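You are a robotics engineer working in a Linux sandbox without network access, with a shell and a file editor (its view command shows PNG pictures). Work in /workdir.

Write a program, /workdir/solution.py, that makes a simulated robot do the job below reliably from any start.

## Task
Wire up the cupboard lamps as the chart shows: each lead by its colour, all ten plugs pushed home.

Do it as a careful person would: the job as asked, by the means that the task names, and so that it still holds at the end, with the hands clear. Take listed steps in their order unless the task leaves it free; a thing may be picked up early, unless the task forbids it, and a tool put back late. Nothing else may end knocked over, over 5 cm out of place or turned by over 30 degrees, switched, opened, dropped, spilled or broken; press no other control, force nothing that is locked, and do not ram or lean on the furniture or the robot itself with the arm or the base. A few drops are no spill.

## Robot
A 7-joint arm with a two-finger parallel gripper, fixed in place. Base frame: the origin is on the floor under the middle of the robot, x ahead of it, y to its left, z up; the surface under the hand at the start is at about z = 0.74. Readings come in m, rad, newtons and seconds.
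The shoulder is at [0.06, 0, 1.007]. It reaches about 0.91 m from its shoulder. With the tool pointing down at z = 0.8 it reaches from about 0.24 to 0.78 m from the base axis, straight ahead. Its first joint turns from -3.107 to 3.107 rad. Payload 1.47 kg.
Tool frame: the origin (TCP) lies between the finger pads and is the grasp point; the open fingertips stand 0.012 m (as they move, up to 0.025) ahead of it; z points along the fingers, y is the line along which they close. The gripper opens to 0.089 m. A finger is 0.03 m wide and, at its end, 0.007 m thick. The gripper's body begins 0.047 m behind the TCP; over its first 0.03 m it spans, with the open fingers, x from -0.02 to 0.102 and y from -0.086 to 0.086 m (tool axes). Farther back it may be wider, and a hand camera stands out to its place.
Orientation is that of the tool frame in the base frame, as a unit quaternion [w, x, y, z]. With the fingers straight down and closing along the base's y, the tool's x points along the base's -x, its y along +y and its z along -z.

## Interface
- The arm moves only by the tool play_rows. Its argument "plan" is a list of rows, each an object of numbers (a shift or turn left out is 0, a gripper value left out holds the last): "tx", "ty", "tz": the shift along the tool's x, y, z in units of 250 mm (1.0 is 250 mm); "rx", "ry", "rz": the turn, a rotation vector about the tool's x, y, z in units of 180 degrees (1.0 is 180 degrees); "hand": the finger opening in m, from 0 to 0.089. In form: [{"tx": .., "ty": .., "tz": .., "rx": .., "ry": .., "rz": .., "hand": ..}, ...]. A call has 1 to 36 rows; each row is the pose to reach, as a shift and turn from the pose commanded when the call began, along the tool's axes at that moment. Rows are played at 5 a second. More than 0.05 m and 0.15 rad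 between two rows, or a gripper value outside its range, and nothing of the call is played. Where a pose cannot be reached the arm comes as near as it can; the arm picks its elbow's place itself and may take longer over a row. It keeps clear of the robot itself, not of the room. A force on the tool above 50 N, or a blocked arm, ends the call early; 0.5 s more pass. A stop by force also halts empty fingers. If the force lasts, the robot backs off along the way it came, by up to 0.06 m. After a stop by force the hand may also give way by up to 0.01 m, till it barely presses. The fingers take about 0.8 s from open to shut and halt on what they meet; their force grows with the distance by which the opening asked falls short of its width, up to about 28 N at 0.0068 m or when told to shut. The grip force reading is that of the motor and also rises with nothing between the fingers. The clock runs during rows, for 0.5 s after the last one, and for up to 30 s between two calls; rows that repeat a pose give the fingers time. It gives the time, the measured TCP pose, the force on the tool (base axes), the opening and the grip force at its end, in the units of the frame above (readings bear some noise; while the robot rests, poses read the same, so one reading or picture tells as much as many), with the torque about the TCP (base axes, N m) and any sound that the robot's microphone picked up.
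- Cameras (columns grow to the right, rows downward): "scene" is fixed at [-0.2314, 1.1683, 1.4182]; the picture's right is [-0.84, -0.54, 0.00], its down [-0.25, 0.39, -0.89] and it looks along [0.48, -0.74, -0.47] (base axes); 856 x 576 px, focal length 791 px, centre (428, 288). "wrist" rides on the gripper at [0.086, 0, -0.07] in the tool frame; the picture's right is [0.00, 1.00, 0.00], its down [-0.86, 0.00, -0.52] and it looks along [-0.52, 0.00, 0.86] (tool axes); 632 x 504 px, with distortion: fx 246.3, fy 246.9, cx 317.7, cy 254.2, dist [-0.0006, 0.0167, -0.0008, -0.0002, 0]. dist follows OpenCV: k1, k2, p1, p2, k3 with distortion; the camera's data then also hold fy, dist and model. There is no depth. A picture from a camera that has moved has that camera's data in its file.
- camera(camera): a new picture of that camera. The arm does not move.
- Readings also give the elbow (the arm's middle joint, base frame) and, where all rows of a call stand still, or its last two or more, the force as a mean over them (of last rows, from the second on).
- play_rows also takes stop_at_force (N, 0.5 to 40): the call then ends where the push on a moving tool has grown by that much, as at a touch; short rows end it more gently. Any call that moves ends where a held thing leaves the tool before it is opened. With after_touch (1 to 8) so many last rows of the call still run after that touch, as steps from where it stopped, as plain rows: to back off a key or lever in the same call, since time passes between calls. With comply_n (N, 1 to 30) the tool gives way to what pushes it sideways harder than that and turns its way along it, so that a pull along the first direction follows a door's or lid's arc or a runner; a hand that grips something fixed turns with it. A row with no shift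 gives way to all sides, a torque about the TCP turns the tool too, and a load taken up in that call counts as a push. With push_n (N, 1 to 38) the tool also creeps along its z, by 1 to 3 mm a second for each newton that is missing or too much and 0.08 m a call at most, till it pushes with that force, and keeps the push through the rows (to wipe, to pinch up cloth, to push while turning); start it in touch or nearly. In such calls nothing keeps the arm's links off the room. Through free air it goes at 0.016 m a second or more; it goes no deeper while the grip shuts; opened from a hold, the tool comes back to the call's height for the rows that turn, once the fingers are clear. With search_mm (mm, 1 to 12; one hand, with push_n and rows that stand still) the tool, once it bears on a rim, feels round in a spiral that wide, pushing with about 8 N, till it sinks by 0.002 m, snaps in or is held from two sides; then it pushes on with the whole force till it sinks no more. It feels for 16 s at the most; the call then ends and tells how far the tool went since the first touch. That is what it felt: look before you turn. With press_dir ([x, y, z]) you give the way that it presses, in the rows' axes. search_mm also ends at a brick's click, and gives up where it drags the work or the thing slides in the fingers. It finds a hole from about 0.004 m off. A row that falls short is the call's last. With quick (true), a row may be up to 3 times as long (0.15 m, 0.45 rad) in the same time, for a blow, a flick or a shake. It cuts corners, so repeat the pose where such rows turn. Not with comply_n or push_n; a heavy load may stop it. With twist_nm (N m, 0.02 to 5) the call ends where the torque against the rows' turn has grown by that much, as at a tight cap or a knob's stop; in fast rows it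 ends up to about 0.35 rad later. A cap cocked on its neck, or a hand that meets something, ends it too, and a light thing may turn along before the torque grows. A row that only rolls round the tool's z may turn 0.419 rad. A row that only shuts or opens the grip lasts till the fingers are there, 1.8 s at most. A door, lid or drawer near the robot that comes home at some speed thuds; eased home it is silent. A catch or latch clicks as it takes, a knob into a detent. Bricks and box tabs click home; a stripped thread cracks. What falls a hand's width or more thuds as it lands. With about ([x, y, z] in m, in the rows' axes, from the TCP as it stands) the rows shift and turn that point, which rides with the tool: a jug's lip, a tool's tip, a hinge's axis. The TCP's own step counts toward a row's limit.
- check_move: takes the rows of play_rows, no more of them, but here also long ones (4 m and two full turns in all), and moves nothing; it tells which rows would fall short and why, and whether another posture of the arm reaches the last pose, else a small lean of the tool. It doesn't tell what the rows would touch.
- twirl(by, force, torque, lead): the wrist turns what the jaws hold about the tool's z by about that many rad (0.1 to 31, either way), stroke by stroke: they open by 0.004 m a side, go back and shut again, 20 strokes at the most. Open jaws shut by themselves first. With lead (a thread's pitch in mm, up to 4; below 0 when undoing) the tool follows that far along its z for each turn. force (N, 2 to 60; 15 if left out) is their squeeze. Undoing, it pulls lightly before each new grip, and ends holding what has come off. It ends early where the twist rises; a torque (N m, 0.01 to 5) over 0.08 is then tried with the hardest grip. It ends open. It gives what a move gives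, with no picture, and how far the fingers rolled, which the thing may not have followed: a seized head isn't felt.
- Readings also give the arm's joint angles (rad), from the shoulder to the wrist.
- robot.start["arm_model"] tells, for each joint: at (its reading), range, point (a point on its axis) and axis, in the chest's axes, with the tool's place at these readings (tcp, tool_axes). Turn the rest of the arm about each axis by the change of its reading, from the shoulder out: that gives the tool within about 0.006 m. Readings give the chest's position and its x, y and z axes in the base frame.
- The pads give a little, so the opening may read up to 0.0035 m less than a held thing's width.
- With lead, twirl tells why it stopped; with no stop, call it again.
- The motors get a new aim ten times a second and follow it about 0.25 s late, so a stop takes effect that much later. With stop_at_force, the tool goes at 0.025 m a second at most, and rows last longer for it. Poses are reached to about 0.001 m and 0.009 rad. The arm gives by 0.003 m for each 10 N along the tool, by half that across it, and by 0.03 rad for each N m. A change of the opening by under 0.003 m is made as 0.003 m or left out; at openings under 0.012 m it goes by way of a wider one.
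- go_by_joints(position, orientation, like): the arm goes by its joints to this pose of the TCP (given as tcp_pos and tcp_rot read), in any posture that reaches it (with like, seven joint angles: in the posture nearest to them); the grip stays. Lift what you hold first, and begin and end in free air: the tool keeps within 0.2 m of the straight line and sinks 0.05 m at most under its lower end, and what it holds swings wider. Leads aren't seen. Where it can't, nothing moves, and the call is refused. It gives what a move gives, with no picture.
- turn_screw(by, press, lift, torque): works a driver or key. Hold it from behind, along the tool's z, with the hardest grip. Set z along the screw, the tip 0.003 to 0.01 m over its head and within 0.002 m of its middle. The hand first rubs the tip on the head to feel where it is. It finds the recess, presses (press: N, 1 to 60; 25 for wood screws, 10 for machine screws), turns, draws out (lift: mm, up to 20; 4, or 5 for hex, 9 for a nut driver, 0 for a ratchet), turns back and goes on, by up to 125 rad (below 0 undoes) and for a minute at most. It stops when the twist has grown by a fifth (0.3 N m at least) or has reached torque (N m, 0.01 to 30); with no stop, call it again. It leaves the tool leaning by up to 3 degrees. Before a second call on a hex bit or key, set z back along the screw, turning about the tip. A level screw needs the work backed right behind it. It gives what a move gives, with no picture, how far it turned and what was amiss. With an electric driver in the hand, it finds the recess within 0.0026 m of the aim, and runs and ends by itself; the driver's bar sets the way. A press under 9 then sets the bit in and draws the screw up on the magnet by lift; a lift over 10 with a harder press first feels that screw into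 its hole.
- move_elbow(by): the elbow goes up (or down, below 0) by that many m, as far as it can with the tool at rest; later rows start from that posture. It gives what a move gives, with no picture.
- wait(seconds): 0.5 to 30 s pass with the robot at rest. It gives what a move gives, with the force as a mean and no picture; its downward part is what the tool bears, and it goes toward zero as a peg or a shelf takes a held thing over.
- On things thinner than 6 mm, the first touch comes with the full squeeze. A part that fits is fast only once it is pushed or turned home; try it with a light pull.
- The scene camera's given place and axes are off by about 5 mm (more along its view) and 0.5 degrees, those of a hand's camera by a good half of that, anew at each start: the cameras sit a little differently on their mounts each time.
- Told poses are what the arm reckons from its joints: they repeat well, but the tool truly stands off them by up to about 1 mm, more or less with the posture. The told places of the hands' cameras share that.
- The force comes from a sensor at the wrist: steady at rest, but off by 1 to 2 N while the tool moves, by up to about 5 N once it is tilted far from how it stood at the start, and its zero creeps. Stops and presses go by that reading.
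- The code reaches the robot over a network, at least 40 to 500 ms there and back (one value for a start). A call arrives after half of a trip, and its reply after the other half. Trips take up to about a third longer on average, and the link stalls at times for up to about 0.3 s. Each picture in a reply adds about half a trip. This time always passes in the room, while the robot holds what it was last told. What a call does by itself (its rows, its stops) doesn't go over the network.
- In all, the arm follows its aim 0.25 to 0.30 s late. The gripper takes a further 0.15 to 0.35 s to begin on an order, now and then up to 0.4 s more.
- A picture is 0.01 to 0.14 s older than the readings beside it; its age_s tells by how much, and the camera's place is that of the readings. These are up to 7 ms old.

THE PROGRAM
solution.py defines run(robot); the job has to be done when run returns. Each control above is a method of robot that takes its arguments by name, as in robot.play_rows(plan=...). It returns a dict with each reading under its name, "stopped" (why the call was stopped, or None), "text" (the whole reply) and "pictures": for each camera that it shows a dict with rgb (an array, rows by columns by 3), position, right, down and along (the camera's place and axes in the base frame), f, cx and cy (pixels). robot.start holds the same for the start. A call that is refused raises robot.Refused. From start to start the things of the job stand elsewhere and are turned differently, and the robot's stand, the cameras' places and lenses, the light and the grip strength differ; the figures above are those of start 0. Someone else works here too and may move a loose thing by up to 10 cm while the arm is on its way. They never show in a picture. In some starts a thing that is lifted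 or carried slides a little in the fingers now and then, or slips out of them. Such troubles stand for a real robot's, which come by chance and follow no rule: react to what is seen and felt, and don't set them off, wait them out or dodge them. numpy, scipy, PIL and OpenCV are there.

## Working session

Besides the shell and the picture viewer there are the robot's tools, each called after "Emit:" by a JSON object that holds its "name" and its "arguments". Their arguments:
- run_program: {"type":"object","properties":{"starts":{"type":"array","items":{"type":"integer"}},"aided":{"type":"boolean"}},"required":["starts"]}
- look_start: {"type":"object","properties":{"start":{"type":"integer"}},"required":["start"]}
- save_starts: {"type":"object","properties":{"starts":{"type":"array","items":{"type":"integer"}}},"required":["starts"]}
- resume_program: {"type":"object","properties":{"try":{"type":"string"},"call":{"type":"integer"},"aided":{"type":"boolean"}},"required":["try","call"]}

Start 0 reads:
clock: 0.0
tcp_pos: [0.4613, 0.0379, 0.9943]
tcp_rot: [0.0, 0.0, 1.0, 0.0]
ft_force: [0.0, 0.0, 0.0]
moment: [0.0, 0.0, 0.0]
width: 0.0887
finger_force: 0.0
joint angles: [1.55, -0.791, -1.124, 2.161, -0.703, 1.435, -2.45]
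elbow: [0.1028, -0.1929, 1.2291]
chest position: [-0.0, 0.0001, 1.0071]
chest axes: [[1.0, 0.0004, 0.0], [-0.0004, 1.0, 0.0], [0.0, 0.0, 1.0]]
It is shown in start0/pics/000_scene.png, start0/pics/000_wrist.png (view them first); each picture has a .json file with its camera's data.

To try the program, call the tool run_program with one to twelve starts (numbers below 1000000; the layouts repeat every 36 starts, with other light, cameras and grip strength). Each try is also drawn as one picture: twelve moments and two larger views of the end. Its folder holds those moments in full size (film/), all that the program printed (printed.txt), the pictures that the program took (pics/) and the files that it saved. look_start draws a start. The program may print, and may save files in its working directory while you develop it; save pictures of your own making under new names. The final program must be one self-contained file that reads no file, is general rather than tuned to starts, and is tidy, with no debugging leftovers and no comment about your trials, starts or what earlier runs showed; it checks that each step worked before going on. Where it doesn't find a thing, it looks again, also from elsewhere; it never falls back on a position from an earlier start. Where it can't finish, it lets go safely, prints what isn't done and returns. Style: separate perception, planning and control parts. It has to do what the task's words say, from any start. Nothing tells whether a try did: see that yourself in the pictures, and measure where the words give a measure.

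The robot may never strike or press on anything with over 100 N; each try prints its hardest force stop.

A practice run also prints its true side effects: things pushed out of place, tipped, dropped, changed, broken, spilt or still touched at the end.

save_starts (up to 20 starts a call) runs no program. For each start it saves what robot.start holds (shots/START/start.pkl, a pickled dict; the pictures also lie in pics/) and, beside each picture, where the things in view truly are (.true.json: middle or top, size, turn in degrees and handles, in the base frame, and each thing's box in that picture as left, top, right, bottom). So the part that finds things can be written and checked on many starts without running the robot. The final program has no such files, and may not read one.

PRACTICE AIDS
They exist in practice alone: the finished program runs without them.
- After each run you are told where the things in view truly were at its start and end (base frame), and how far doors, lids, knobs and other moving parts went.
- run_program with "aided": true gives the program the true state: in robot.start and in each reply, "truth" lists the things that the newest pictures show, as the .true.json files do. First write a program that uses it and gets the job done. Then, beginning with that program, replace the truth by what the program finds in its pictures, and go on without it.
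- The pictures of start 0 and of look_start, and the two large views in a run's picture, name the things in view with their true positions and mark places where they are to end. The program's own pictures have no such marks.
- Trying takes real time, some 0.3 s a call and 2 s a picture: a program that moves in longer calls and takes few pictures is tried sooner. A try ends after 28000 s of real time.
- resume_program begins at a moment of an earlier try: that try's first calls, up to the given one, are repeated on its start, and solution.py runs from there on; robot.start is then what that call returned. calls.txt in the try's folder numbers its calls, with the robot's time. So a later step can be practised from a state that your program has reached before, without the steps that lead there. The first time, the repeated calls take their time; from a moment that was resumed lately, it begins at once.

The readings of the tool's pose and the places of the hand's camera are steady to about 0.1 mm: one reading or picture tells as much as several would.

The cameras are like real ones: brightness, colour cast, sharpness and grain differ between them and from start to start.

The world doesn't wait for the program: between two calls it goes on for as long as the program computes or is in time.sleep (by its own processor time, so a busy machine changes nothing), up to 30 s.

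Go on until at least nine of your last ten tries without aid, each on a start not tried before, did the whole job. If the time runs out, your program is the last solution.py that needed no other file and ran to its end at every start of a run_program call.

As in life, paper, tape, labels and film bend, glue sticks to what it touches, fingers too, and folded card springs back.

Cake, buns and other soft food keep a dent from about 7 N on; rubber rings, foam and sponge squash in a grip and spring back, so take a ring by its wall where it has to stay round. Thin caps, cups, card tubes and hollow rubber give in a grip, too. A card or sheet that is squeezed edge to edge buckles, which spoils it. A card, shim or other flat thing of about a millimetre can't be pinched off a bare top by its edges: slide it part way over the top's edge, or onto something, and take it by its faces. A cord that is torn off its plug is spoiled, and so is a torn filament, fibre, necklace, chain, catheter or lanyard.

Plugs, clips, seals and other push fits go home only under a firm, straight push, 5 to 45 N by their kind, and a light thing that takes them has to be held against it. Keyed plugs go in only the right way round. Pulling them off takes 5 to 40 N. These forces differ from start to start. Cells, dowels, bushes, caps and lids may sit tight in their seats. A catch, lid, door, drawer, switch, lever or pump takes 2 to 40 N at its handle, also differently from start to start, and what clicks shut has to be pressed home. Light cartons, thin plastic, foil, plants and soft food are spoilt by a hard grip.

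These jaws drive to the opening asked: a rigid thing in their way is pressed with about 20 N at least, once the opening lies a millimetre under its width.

```bash
cd /workdir; ls -laR . | head -50; cat start0/pics/*.json; nproc; free -g; python3 -V; pip list 2>/dev/null
```

```text
.:
total 16
drwxr-xr-x  4 agent agent 4096 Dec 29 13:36 .
drwxr-xr-x 22 root  root  4096 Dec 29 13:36 ..
drwxr-xr-x  2 agent agent 4096 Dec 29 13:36 pics
drwxr-xr-x  3 agent agent 4096 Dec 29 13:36 start0

./pics:
total 8
drwxr-xr-x 2 agent agent 4096 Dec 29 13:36 .
drwxr-xr-x 4 agent agent 4096 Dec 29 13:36 ..

./start0:
total 12
drwxr-xr-x 3 agent agent 4096 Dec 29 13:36 .
drwxr-xr-x 4 agent agent 4096 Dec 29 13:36 ..
drwxr-xr-x 2 agent agent 4096 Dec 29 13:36 pics

./start0/pics:
total 980
drwxr-xr-x 2 agent agent   4096 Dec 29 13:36 .
drwxr-xr-x 3 agent agent   4096 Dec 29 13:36 ..
-rw-r--r-- 1 agent agent    198 Jan  1  1970 000_scene.json
-rw-r--r-- 1 agent agent 588820 Jan  1  1970 000_scene.png
-rw-r--r-- 1 agent agent    276 Jan  1  1970 000_wrist.json
-rw-r--r-- 1 agent agent 395297 Jan  1  1970 000_wrist.png
{"position": [-0.2314, 1.1683, 1.4182], "right": [-0.8409, -0.5412, 0.0], "down": [-0.2516, 0.391, -0.8853], "along": [0.4791, -0.7445, -0.465], "f": 791.3, "cx": 428.0, "cy": 288.0, "age_s": 0.107}{"position": [0.3751, 0.0379, 1.0638], "right": [0.0007, 1.0, -0.0015], "down": [0.8565, 0.0001, 0.5161], "along": [0.5161, -0.0016, -0.8565], "f": 246.3, "cx": 317.7, "cy": 254.2, "fy": 246.9, "dist": [-0.0006, 0.0167, -0.0008, -0.0002, 0], "model": "radial", "age_s": 0.113}2
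               total        used        free      shared  buff/cache   available
Mem:               3           0           3           0           0           3
Swap:              0           0           0
Python 3.13.15
```

View /workdir/start0/pics/000_scene.png

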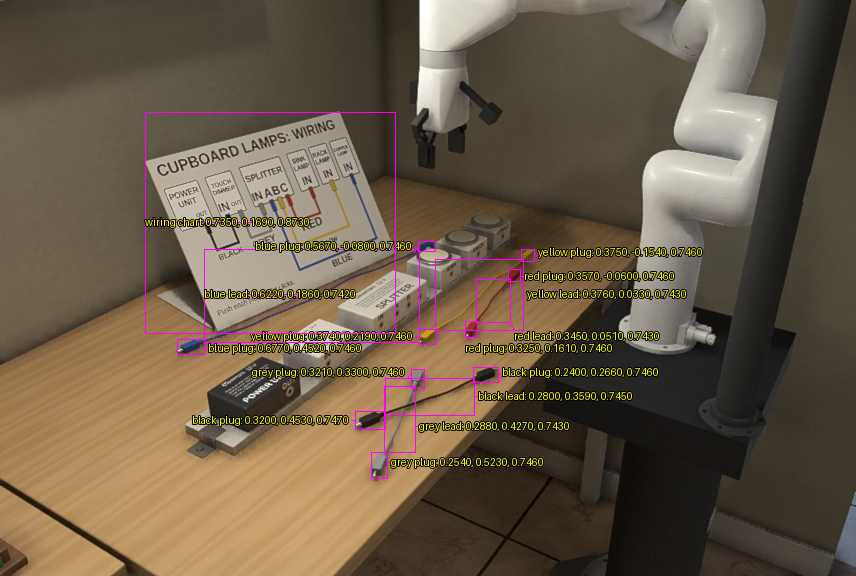

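View /workdir/start0/pics/000_wrist.png

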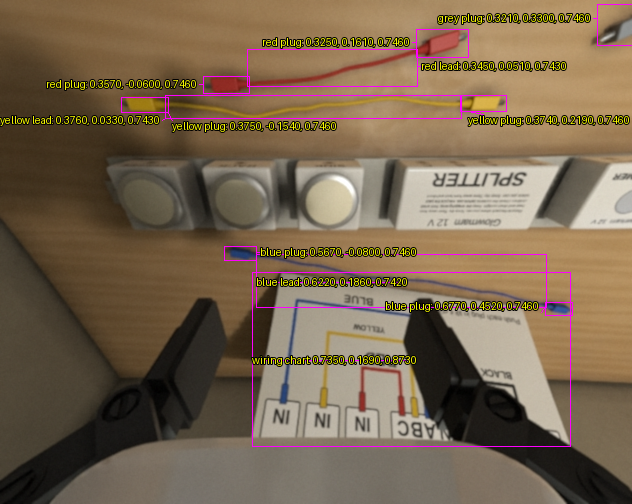

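Emit:
{"name": "save_starts", "arguments": {"starts": [0,1,2,3,4,5,6,7,8,9,10,11,12,13,14,15,16,17,18,19]}}

```text
shots/0: start.pkl, pics/000_scene.true.json, pics/000_wrist.true.json
shots/1: start.pkl, pics/000_scene.true.json, pics/000_wrist.true.json
shots/2: start.pkl, pics/000_scene.true.json, pics/000_wrist.true.json
shots/3: start.pkl, pics/000_scene.true.json, pics/000_wrist.true.json
shots/4: start.pkl, pics/000_scene.true.json, pics/000_wrist.true.json
shots/5: start.pkl, pics/000_scene.true.json, pics/000_wrist.true.json
shots/6: start.pkl, pics/000_scene.true.json, pics/000_wrist.true.json
shots/7: start.pkl, pics/000_scene.true.json, pics/000_wrist.true.json
shots/8: start.pkl, pics/000_scene.true.json, pics/000_wrist.true.json
shots/9: start.pkl, pics/000_scene.true.json, pics/000_wrist.true.json
shots/10: start.pkl, pics/000_scene.true.json, pics/000_wrist.true.json
shots/11: start.pkl, pics/000_scene.true.json, pics/000_wrist.true.json
shots/12: start.pkl, pics/000_scene.true.json, pics/000_wrist.true.json
shots/13: start.pkl, pics/000_scene.true.json, pics/000_wrist.true.json
shots/14: start.pkl, pics/000_scene.true.json, pics/000_wrist.true.json
shots/15: start.pkl, pics/000_scene.true.json, pics/000_wrist.true.json
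shots/16: start.pkl, pics/000_scene.true.json, pics/000_wrist.true.json
shots/17: start.pkl, pics/000_scene.true.json, pics/000_wrist.true.json
shots/18: start.pkl, pics/000_scene.true.json, pics/000_wrist.true.json
shots/19: start.pkl, pics/000_scene.true.json, pics/000_wrist.true.json
```

Emit:
{"name": "save_starts", "arguments": {"starts": [20,21,22,23,24,25,26,27,28,29,30,31,32,33,34,35]}}

```text
shots/20: start.pkl, pics/000_scene.true.json, pics/000_wrist.true.json
shots/21: start.pkl, pics/000_scene.true.json, pics/000_wrist.true.json
shots/22: start.pkl, pics/000_scene.true.json, pics/000_wrist.true.json
shots/23: start.pkl, pics/000_scene.true.json, pics/000_wrist.true.json
shots/24: start.pkl, pics/000_scene.true.json, pics/000_wrist.true.json
shots/25: start.pkl, pics/000_scene.true.json, pics/000_wrist.true.json
shots/26: start.pkl, pics/000_scene.true.json, pics/000_wrist.true.json
shots/27: start.pkl, pics/000_scene.true.json, pics/000_wrist.true.json
shots/28: start.pkl, pics/000_scene.true.json, pics/000_wrist.true.json
shots/29: start.pkl, pics/000_scene.true.json, pics/000_wrist.true.json
shots/30: start.pkl, pics/000_scene.true.json, pics/000_wrist.true.json
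shots/31: start.pkl, pics/000_scene.true.json, pics/000_wrist.true.json
shots/32: start.pkl, pics/000_scene.true.json, pics/000_wrist.true.json
shots/33: start.pkl, pics/000_scene.true.json, pics/000_wrist.true.json
shots/34: start.pkl, pics/000_scene.true.json, pics/000_wrist.true.json
shots/35: start.pkl, pics/000_scene.true.json, pics/000_wrist.true.json
```

```bash
cd /workdir; ls -R shots/0; cat shots/0/pics/000_scene.true.json; echo; python3 -c "
import pickle
d=pickle.load(open('shots/0/start.pkl','rb'))
for k,v in d.items():
    if k=='pictures':
        for c,p in v.items(): print(c,{a:(b.shape if hasattr(b,'shape') else b) for a,b in p.items()})
    else: print(k,repr(v))
"
```

```text
shots/0:
pics
start.pkl

shots/0/pics:
000_scene.json
000_scene.png
000_scene.true.json
000_wrist.json
000_wrist.png
000_wrist.true.json
{"time_s": 0.0, "things": [{"name": "black lead", "centre": [0.28, 0.359, 0.745], "corners": [[0.248, 0.286, 0.746], [0.248, 0.286, 0.746], [0.312, 0.433, 0.748], [0.312, 0.433, 0.748]], "top_z": 0.748, "box": [385, 378, 474, 415]}, {"name": "black plug", "centre": [0.32, 0.453, 0.747], "size": [0.013, 0.013, 0.048], "yaw": -113.0, "tilt": 88, "foot_top_z": [0.74, 0.754], "box": [355, 411, 385, 429]}, {"name": "black plug", "centre": [0.24, 0.266, 0.746], "size": [0.013, 0.013, 0.048], "yaw": 156.0, "tilt": 90, "foot_top_z": [0.74, 0.753], "box": [473, 367, 498, 382]}, {"name": "grey lead", "centre": [0.288, 0.427, 0.743], "corners": [[0.261, 0.502, 0.746], [0.314, 0.351, 0.746], [0.314, 0.351, 0.746], [0.261, 0.502, 0.746]], "top_z": 0.746, "box": [384, 386, 415, 452]}, {"name": "grey plug", "centre": [0.254, 0.523, 0.746], "size": [0.013, 0.013, 0.048], "yaw": -63.0, "tilt": 90, "foot_top_z": [0.74, 0.753], "box": [371, 452, 387, 478]}, {"name":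 "grey plug", "centre": [0.321, 0.33, 0.746], "size": [0.013, 0.013, 0.048], "yaw": 133.0, "tilt": 90, "foot_top_z": [0.74, 0.753], "box": [411, 369, 424, 388]}, {"name": "red lead", "centre": [0.345, 0.051, 0.743], "corners": [[0.329, 0.14, 0.746], [0.355, -0.038, 0.746], [0.355, -0.038, 0.746], [0.329, 0.14, 0.746]], "top_z": 0.746, "box": [476, 279, 510, 322]}, {"name": "red plug", "centre": [0.325, 0.161, 0.746], "size": [0.013, 0.013, 0.048], "yaw": -99.0, "tilt": 90, "foot_top_z": [0.74, 0.753], "box": [465, 321, 477, 337]}, {"name": "red plug", "centre": [0.357, -0.06, 0.746], "size": [0.013, 0.013, 0.048], "yaw": -80.0, "tilt": 90, "foot_top_z": [0.74, 0.753], "box": [508, 269, 520, 281]}, {"name": "yellow lead", "centre": [0.376, 0.033, 0.743], "corners": [[0.374, 0.198, 0.746], [0.375, -0.132, 0.746], [0.375, -0.132, 0.746], [0.374, 0.198, 0.746]], "top_z": 0.746, "box": [435, 259, 523, 330]}, {"name": "yellow plug", "centre": [0.374, 0.219, 0.746], "size": [0.013, 0.013, 0.048], "yaw": -171.0, "tilt": 90, "foot_top_z": [0.74, 0.753], "box": [419, 329, 436, 344]}, {"name": "yellow plug", "centre": [0.375, -0.154, 0.746], "size": [0.013, 0.013, 0.048], "yaw": -131.0, "tilt": 90, "foot_top_z": [0.74, 0.753], "box": [521, 249, 534, 261]}, {"name": "blue lead", "centre": [0.622, 0.186, 0.742], "corners": [[0.571, -0.059, 0.746], [0.571, -0.059, 0.746], [0.673, 0.431, 0.746], [0.673, 0.431, 0.746]], "top_z": 0.746, "box": [204, 249, 419, 342]}, {"name": "blue plug", "centre": [0.677, 0.452, 0.746], "size": [0.013, 0.013, 0.048], "yaw": -180.0, "tilt": 90, "foot_top_z": [0.74, 0.753], "box": [177, 339, 204, 354]}, {"name": "blue plug", "centre": [0.567, -0.08, 0.746], "size": [0.013, 0.013, 0.048], "yaw": -153.0, "tilt": 90, "foot_top_z": [0.74, 0.753], "box": [418,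 241, 435, 251]}, {"name": "wiring chart", "centre": [0.735, 0.169, 0.873], "size": [0.42, 0.193, 0.265], "yaw": -100.0, "tilt": 0, "foot_top_z": [0.74, 1.005], "box": [145, 112, 395, 333]}]}
stopped None
text 'clock: 0.0\ntcp_pos: [0.4613, 0.0379, 0.9943]\ntcp_rot: [0.0, 0.0, 1.0, 0.0]\nft_force: [0.0, 0.0, 0.0]\nmoment: [0.0, 0.0, 0.0]\nwidth: 0.0887\nfinger_force: 0.0\njoint angles: [1.55, -0.791, -1.124, 2.161, -0.703, 1.435, -2.45]\nelbow: [0.1028, -0.1929, 1.2291]\nchest position: [-0.0, 0.0001, 1.0071]\nchest axes: [[1.0, 0.0004, 0.0], [-0.0004, 1.0, 0.0], [0.0, 0.0, 1.0]]'
clock 0.0
tcp_pos [0.4613, 0.0379, 0.9943]
tcp_rot [0.0, 0.0, 1.0, 0.0]
ft_force [0.0, 0.0, 0.0]
moment [0.0, 0.0, 0.0]
width 0.0887
finger_force 0.0
joint angles [1.55, -0.791, -1.124, 2.161, -0.703, 1.435, -2.45]
elbow [0.1028, -0.1929, 1.2291]
chest position [-0.0, 0.0001, 1.0071]
chest axes [[1.0, 0.0004, 0.0], [-0.0004, 1.0, 0.0], [0.0, 0.0, 1.0]]
scene {'position': (3,), 'right': (3,), 'down': (3,), 'along': (3,), 'f': 791.3, 'cx': 428.0, 'cy': 288.0, 'age_s': 0.107, 'rgb': (576, 856, 3)}
wrist {'position': (3,), 'right': (3,), 'down': (3,), 'along': (3,), 'f': 246.3, 'cx': 317.7, 'cy': 254.2, 'fy': 246.9, 'dist': (5,), 'model': 'radial', 'age_s': 0.113, 'rgb': (504, 632, 3)}
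arm_model {'at': [1.54915, -0.79098, -1.12382, 2.16054, -0.70424, 1.43536, -2.44974], 'range': [[-3.05433, 3.05433], [-2.02458, 2.05949], [-3.05433, 3.05433], [-0.05236, 3.15905], [-3.05433, 3.05433], [-1.65806, 3.10669], [-3.05433, 3.05433]], 'point': [[0.06, 0.0, 0.0], [0.06, 0.0, 0.0], [0.0555, -0.2083, 0.206], [0.1032, -0.1933, 0.2222], [0.4027, -0.0105, 0.2342], [0.4027, -0.0105, 0.2342], [0.4612, 0.0379, 0.1372]], 'axis': [[0.0, 0.0, 1.0], [-0.9998, 0.0216, 0.0], [-0.0153, -0.7108, 0.7032], [-0.4185, 0.6433, 0.6411], [0.7632, 0.6318, -0.1357], [-0.6377, 0.7703, -0.0004], [-0.0003, -0.0008, -1.0]], 'slides': [False, False, False, False, False, False, False], 'tcp': [0.4612, 0.0378, -0.0126], 'tool_axes': [[-1.0, 0.0003, 0.0003], [0.0003, 1.0, -0.0008], [-0.0003, -0.0008, -1.0]]}
```

```bash
cd /workdir; mkdir -p v; python3 -c "
import pickle, cv2, numpy as np
for g in range(9):
    ims=[]
    for s in range(g*4,g*4+4):
        d=pickle.load(open(f'shots/{s}/start.pkl','rb'))
        im=d['pictures']['scene']['rgb'][:,:,::-1].copy()
        print(s,im.shape,d['pictures']['wrist']['rgb'].shape,d['tcp_pos'],d['tcp_rot'],d['pictures']['scene']['position'],d['pictures']['scene']['f'],d['pictures']['wrist']['f'],d['chest position'])
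        im=cv2.resize(im,(856,576))
        cv2.putText(im,str(s),(10,30),0,1,(0,255,255),2)
        ims.append(im)
    cv2.imwrite(f'v/sc{g}.png',np.vstack([np.hstack(ims[:2]),np.hstack(ims[2:])]))
"
```

```text
0 (576, 856, 3) (504, 632, 3) [0.4613, 0.0379, 0.9943] [0.0, 0.0, 1.0, 0.0] [-0.2314  1.1683  1.4182] 791.3 246.3 [-0.0, 0.0001, 1.0071]
1 (576, 856, 3) (504, 632, 3) [0.2248, 0.3503, 1.0406] [0.0, 0.0, 1.0, -0.001] [-0.0443  0.9832  1.1136] 732.9 246.3 [0.0001, 0.0002, 1.0071]
2 (576, 856, 3) (504, 632, 3) [0.2173, 0.4487, 0.9909] [0.0, 0.0, 1.0, 0.0] [0.1064 1.0023 1.2702] 667.8 246.3 [0.0002, -0.0003, 1.0071]
3 (576, 856, 3) (504, 632, 3) [0.1389, 0.3354, 1.0411] [0.0, 0.0, 1.0, 0.0] [0.2414 1.0589 1.2802] 652.5 246.3 [0.0001, 0.0, 1.0069]
4 (576, 856, 3) (504, 632, 3) [0.1538, 0.3651, 1.0137] [0.0, 0.0, 1.0, -0.001] [0.0142 0.9658 1.2533] 676.3 246.3 [0.0001, -0.0002, 1.0069]
5 (576, 856, 3) (504, 632, 3) [0.4351, -0.1583, 0.9947] [0.0, 0.0, 1.0, 0.0] [0.2788 1.4006 1.2593] 791.3 246.3 [0.0, 0.0001, 1.0071]
6 (576, 856, 3) (504, 632, 3) [0.2788, 0.3649, 1.0294] [0.0, -0.001, 1.0, 0.0] [0.1026 1.0093 1.1603] 739.7 246.3 [0.0001, -0.0001, 1.007]
7 (576, 856, 3) (504, 632, 3) [0.4521, -0.1, 0.9946] [-0.001, -0.002, 1.0, 0.0] [-0.1881  1.5365  1.4916] 791.3 246.3 [-0.0, -0.0002, 1.007]
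8 (576, 856, 3) (504, 632, 3) [0.1747, 0.5029, 1.0419] [0.0, 0.001, 1.0, 0.001] [0.093  1.006  1.1722] 715.0 246.3 [-0.0001, -0.0, 1.007]
9 (576, 856, 3) (504, 632, 3) [0.4607, 0.0445, 1.0466] [0.0, 0.0, 1.0, 0.0] [0.0964 0.9616 1.1661] 791.3 246.3 [0.0, 0.0002, 1.0071]
10 (576, 856, 3) (504, 632, 3) [0.4451, -0.1272, 1.0183] [-0.001, -0.001, 1.0, 0.001] [0.0302 0.8875 1.2149] 743.4 246.3 [-0.0001, 0.0001, 1.0072]
11 (576, 856, 3) (504, 632, 3) [0.1772, 0.3768, 1.02] [0.0, -0.001, 1.0, 0.0] [-0.4623  1.0964  1.1132] 791.3 246.3 [0.0001, 0.0002, 1.0069]
12 (576, 856, 3) (504, 632, 3) [0.456, 0.0801, 1.0283] [0.0, 0.0, 1.0, 0.0] [0.1147 0.8384 1.2811] 653.5 246.3 [0.0001, -0.0, 1.0071]
13 (576, 856, 3) (504, 632, 3) [0.2105, 0.3574, 1.0141] [0.0, -0.001, 1.0, 0.0] [0.1701 0.9681 1.2677] 685.7 246.3 [-0.0001, 0.0001, 1.007]
14 (576, 856, 3) (504, 632, 3) [0.435, 0.3096, 1.0124] [0.0, -0.001, 1.0, 0.0] [0.1524 0.9768 1.2542] 698.1 246.3 [0.0, -0.0, 1.007]
15 (576, 856, 3) (504, 632, 3) [0.3911, 0.3382, 1.0846] [0.0, -0.001, 1.0, -0.001] [-0.1979  0.7042  1.2706] 759.3 246.3 [-0.0001, -0.0001, 1.0069]
16 (576, 856, 3) (504, 632, 3) [0.4461, 0.0412, 1.0012] [0.001, 0.0, 1.0, 0.0] [-0.0954  1.43    1.1644] 791.3 246.3 [0.0, 0.0, 1.0071]
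17 (576, 856, 3) (504, 632, 3) [0.4935, -0.0165, 1.0036] [0.001, 0.001, 1.0, -0.001] [0.1111 1.0795 1.1627] 768.2 246.3 [0.0001, 0.0001, 1.0071]
18 (576, 856, 3) (504, 632, 3) [0.3754, -0.1118, 1.0773] [0.0, 0.0, 1.0, 0.0] [-0.0712  1.2633  1.3453] 791.3 246.3 [-0.0, 0.0001, 1.007]
19 (576, 856, 3) (504, 632, 3) [0.424, 0.0061, 1.0203] [0.001, -0.001, 1.0, 0.0] [-0.2954  0.74    1.117 ] 791.3 246.3 [0.0, 0.0001, 1.0069]
20 (576, 856, 3) (504, 632, 3) [0.4645, 0.0576, 1.0656] [0.0, -0.001, 1.0, 0.0] [0.0685 1.0172 1.2415] 683.5 246.3 [0.0, 0.0, 1.007]
21 (576, 856, 3) (504, 632, 3) [0.4503, 0.0865, 1.0758] [-0.001, -0.002, 1.0, 0.0] [-0.0284  1.2991  1.3509] 791.3 246.3 [0.0001, 0.0001, 1.0069]
22 (576, 856, 3) (504, 632, 3) [0.3767, 0.3791, 1.0833] [0.001, 0.0, 1.0, 0.0] [-0.0611  0.9339  1.1724] 790.8 246.3 [0.0001, 0.0002, 1.007]
23 (576, 856, 3) (504, 632, 3) [0.3765, 0.2687, 1.0691] [-0.001, 0.001, 1.0, -0.001] [-0.0804  1.3655  1.2941] 791.3 246.3 [0.0, 0.0001, 1.0071]
24 (576, 856, 3) (504, 632, 3) [0.4159, 0.1178, 1.0701] [0.0, 0.0, 1.0, 0.0] [0.0226 0.9419 1.2486] 712.1 246.3 [-0.0001, 0.0, 1.0071]
25 (576, 856, 3) (504, 632, 3) [0.459, 0.0596, 1.0434] [0.0, 0.001, 1.0, 0.0] [0.0273 0.9813 1.2389] 707.4 246.3 [-0.0001, -0.0, 1.007]
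26 (576, 856, 3) (504, 632, 3) [0.4178, -0.1432, 1.0227] [0.0, 0.0, 1.0, 0.0] [0.0706 0.8328 1.2767] 697.5 246.3 [0.0, 0.0001, 1.007]
27 (576, 856, 3) (504, 632, 3) [0.4737, 0.0417, 0.9997] [0.0, 0.0, 1.0, 0.0] [-0.1531  0.9351  1.2629] 748.9 246.3 [0.0, 0.0002, 1.0071]
28 (576, 856, 3) (504, 632, 3) [0.3389, 0.1553, 1.021] [0.001, -0.001, 1.0, 0.0] [-0.0278  1.3679  1.3254] 791.3 246.3 [0.0, -0.0, 1.007]
29 (576, 856, 3) (504, 632, 3) [0.0962, 0.4858, 1.0781] [0.0, 0.0, 1.0, 0.0] [0.1817 1.1341 1.2581] 785.4 246.3 [0.0002, 0.0, 1.007]
30 (576, 856, 3) (504, 632, 3) [0.4372, -0.1451, 0.9974] [0.0, 0.0, 1.0, 0.0] [-0.0399  0.8547  1.2698] 738.2 246.3 [0.0, 0.0001, 1.007]
31 (576, 856, 3) (504, 632, 3) [0.3615, 0.3447, 1.0135] [0.0, 0.001, 1.0, 0.002] [0.2417 1.0283 1.1476] 707.2 246.3 [0.0, 0.0002, 1.0069]
32 (576, 856, 3) (504, 632, 3) [0.4567, 0.2769, 0.9972] [0.0, -0.001, 1.0, 0.0] [-0.0818  1.3169  1.3832] 791.3 246.3 [0.0001, -0.0001, 1.007]
33 (576, 856, 3) (504, 632, 3) [0.4022, 0.3516, 1.0363] [0.0, 0.0, 1.0, 0.0] [0.2031 1.2592 1.3587] 791.3 246.3 [0.0001, -0.0001, 1.007]
34 (576, 856, 3) (504, 632, 3) [0.429, 0.3177, 1.0645] [0.0, 0.0, 1.0, 0.0] [-0.0305  1.253   1.2023] 791.3 246.3 [-0.0, 0.0, 1.007]
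35 (576, 856, 3) (504, 632, 3) [0.1049, 0.3847, 1.0576] [0.0, -0.001, 1.0, 0.0] [-0.0546  0.9881  1.149 ] 752.2 246.3 [0.0, 0.0, 1.007]
```

View /workdir/v/sc0.png

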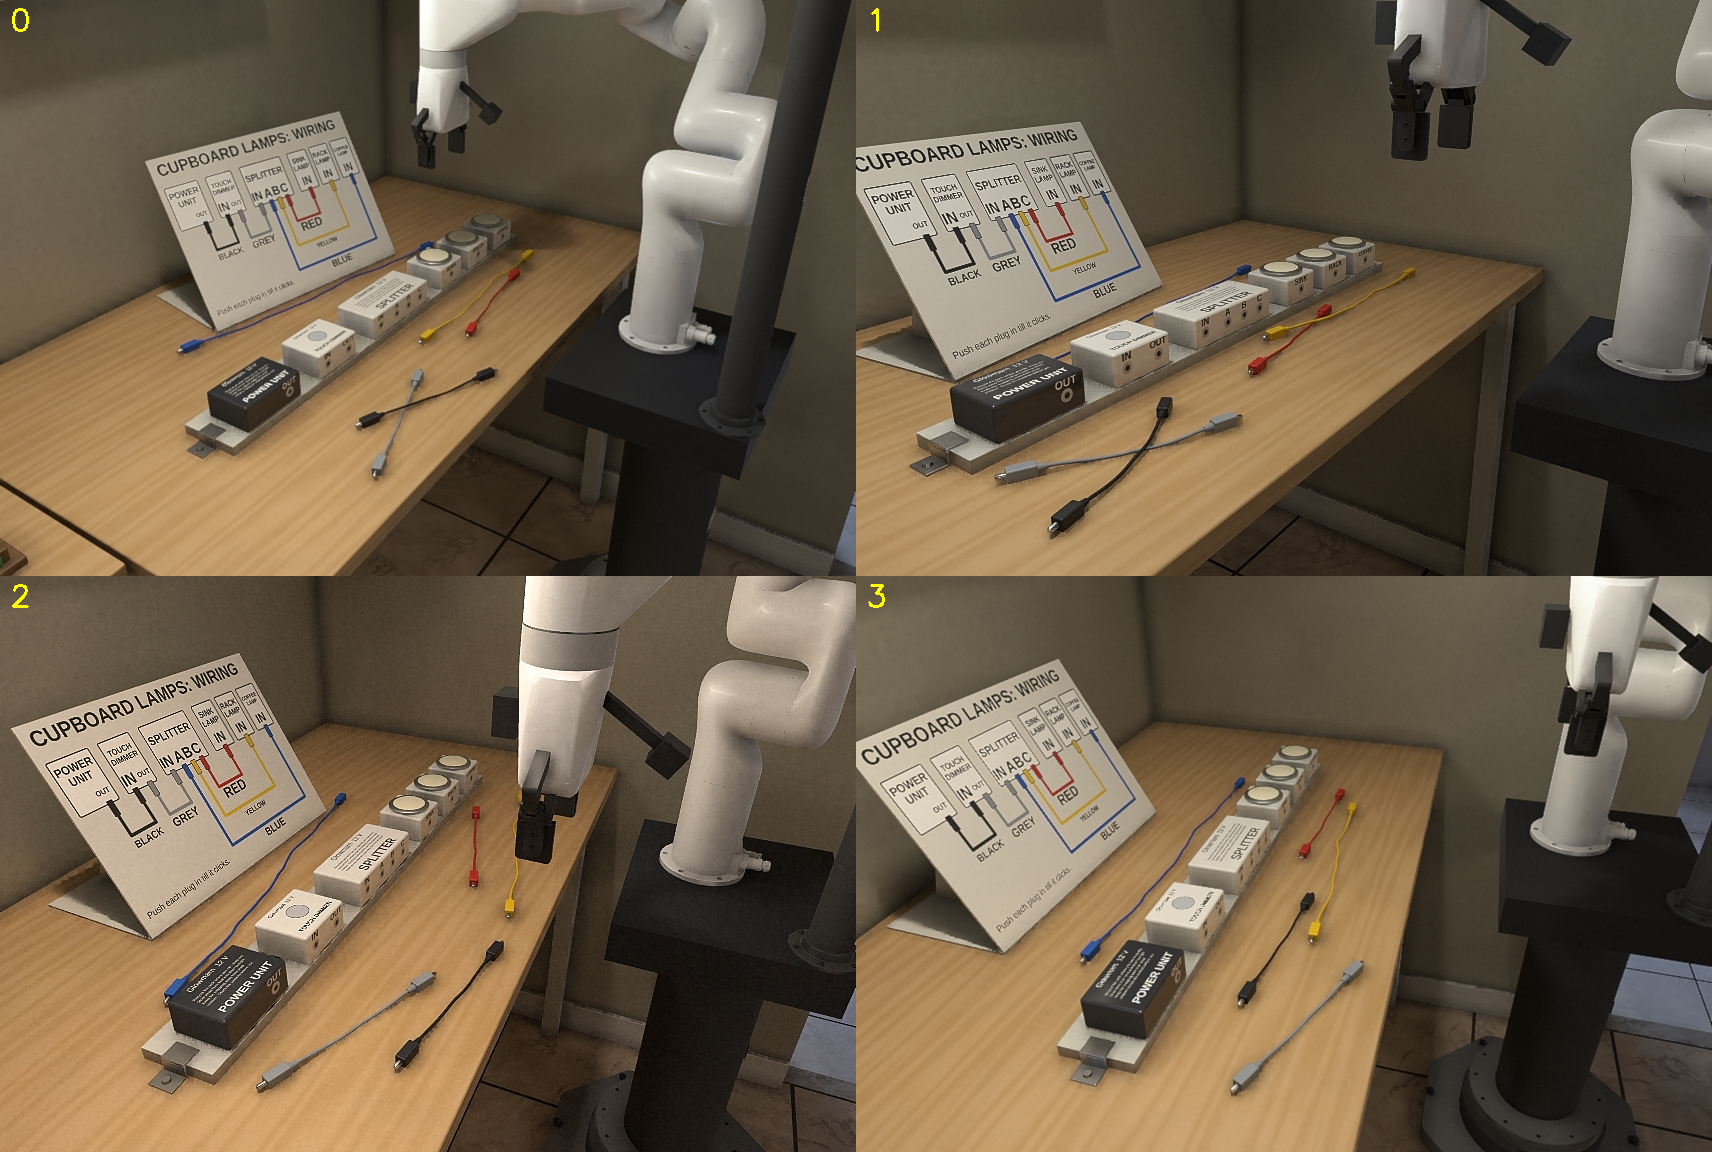

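View /workdir/v/sc1.png

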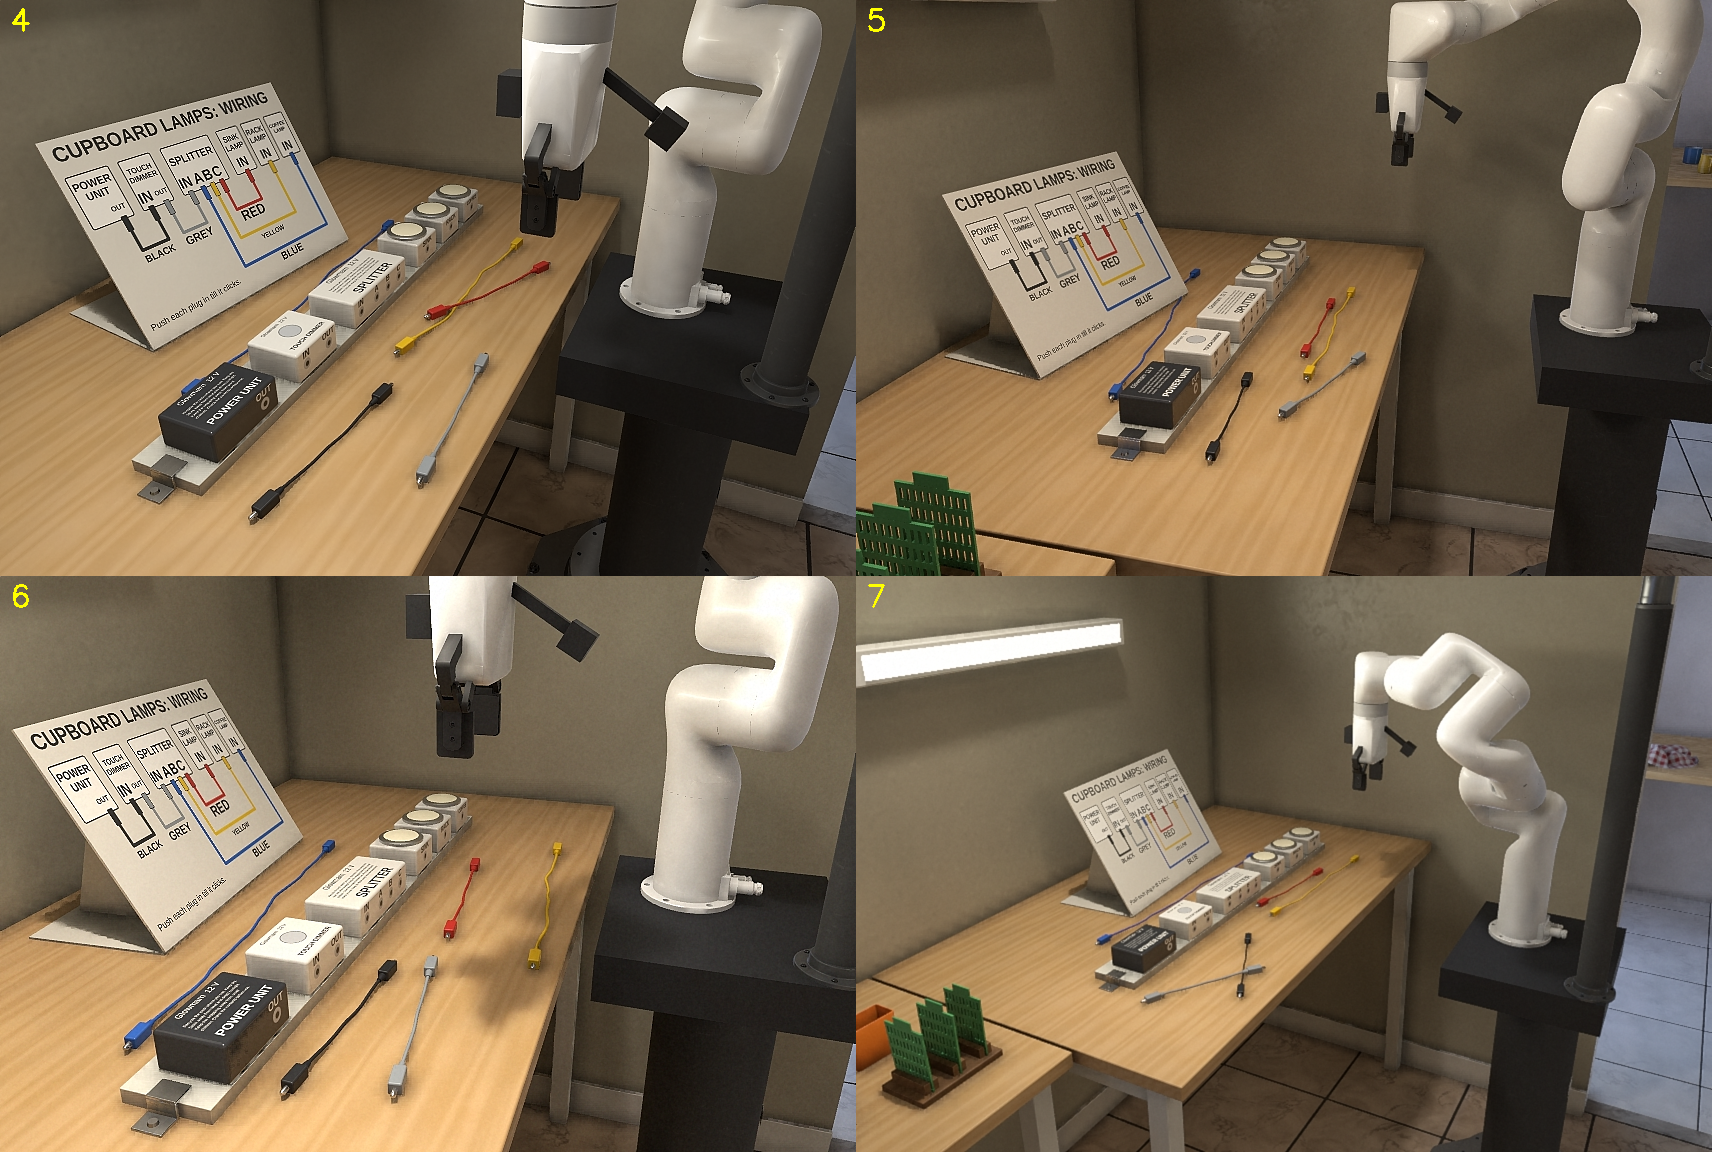

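View /workdir/v/sc2.png

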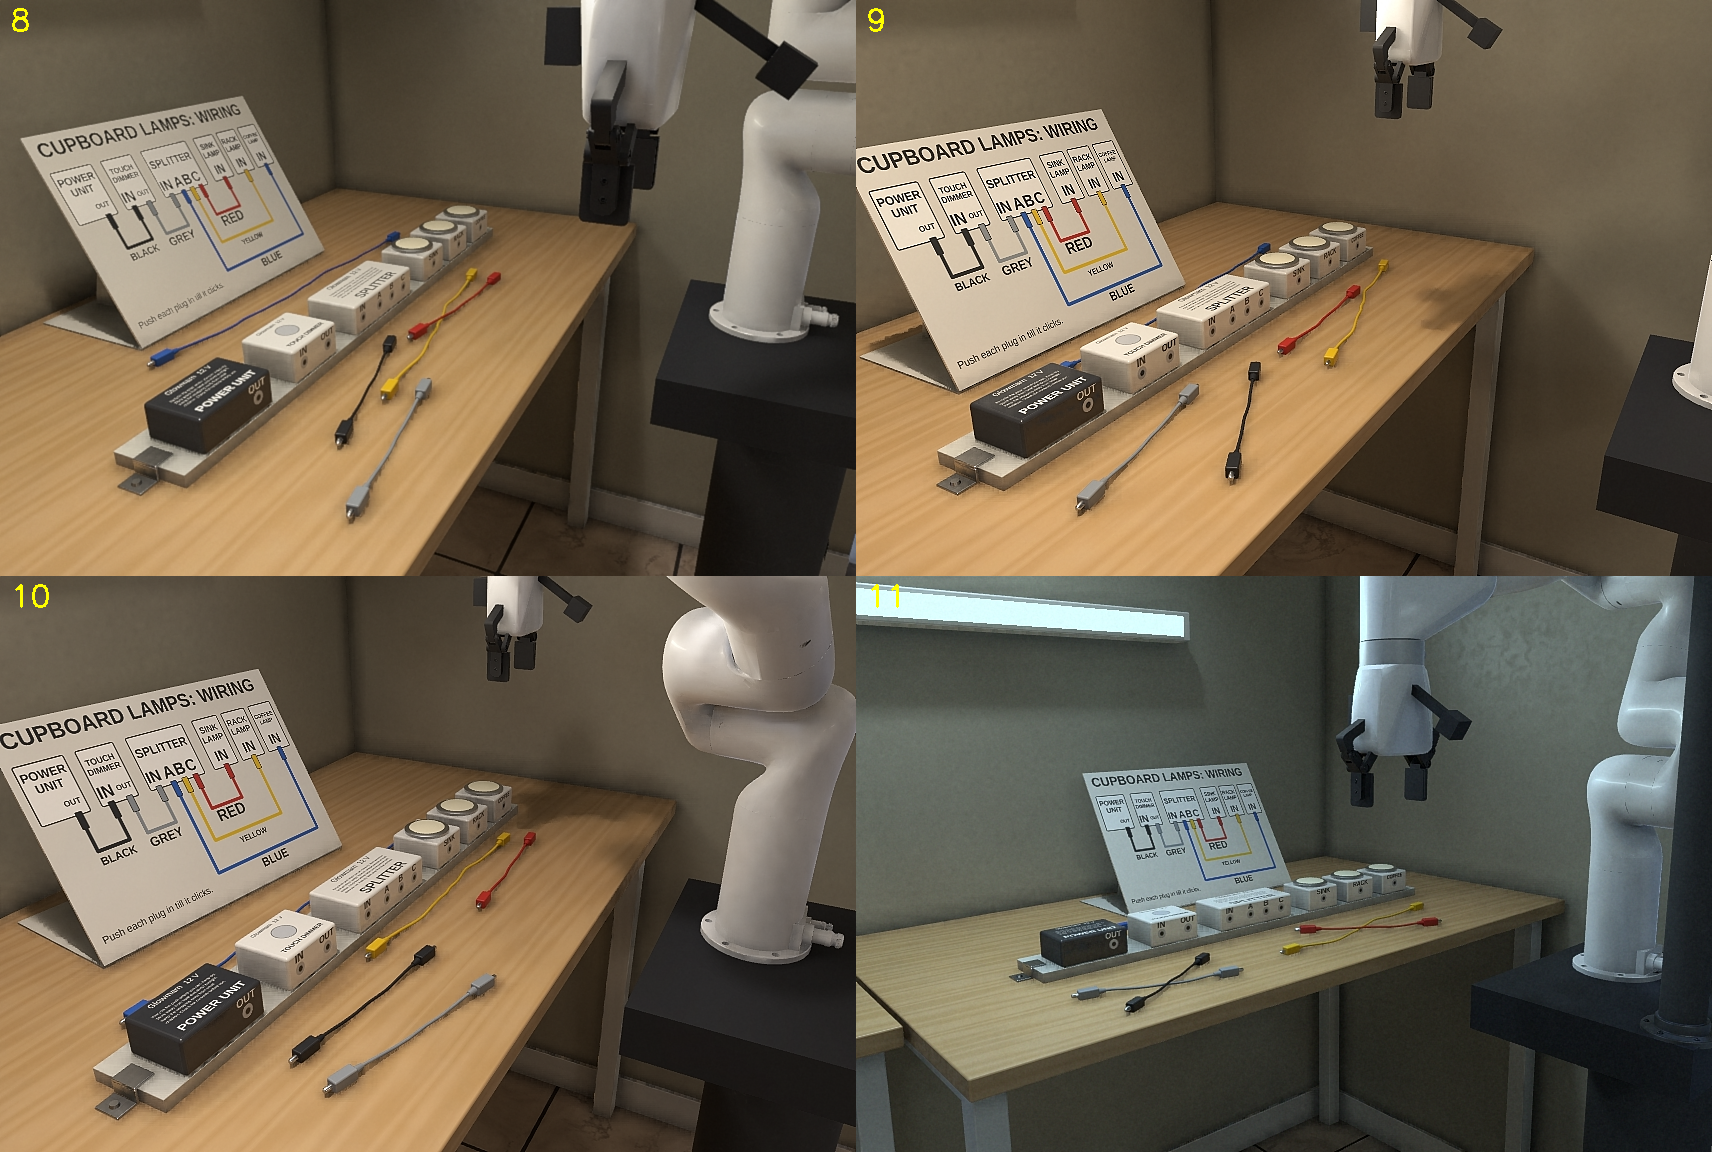

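```bash
cd /workdir; python3 -c "
import pickle, cv2, numpy as np
for g in range(2):
    ims=[]
    for s in range(12+g*12,24+g*12):
        d=pickle.load(open(f'shots/{s}/start.pkl','rb'))
        im=d['pictures']['scene']['rgb'][:,:,::-1].copy()
        im=cv2.resize(im,(640,430),interpolation=cv2.INTER_AREA)
        cv2.putText(im,str(s),(10,30),0,1,(0,255,255),2)
        ims.append(im)
    cv2.imwrite(f'v/sd{g}.png',np.vstack([np.hstack(ims[i:i+3]) for i in range(0,12,3)]))
"
```

```text
(no output)
```

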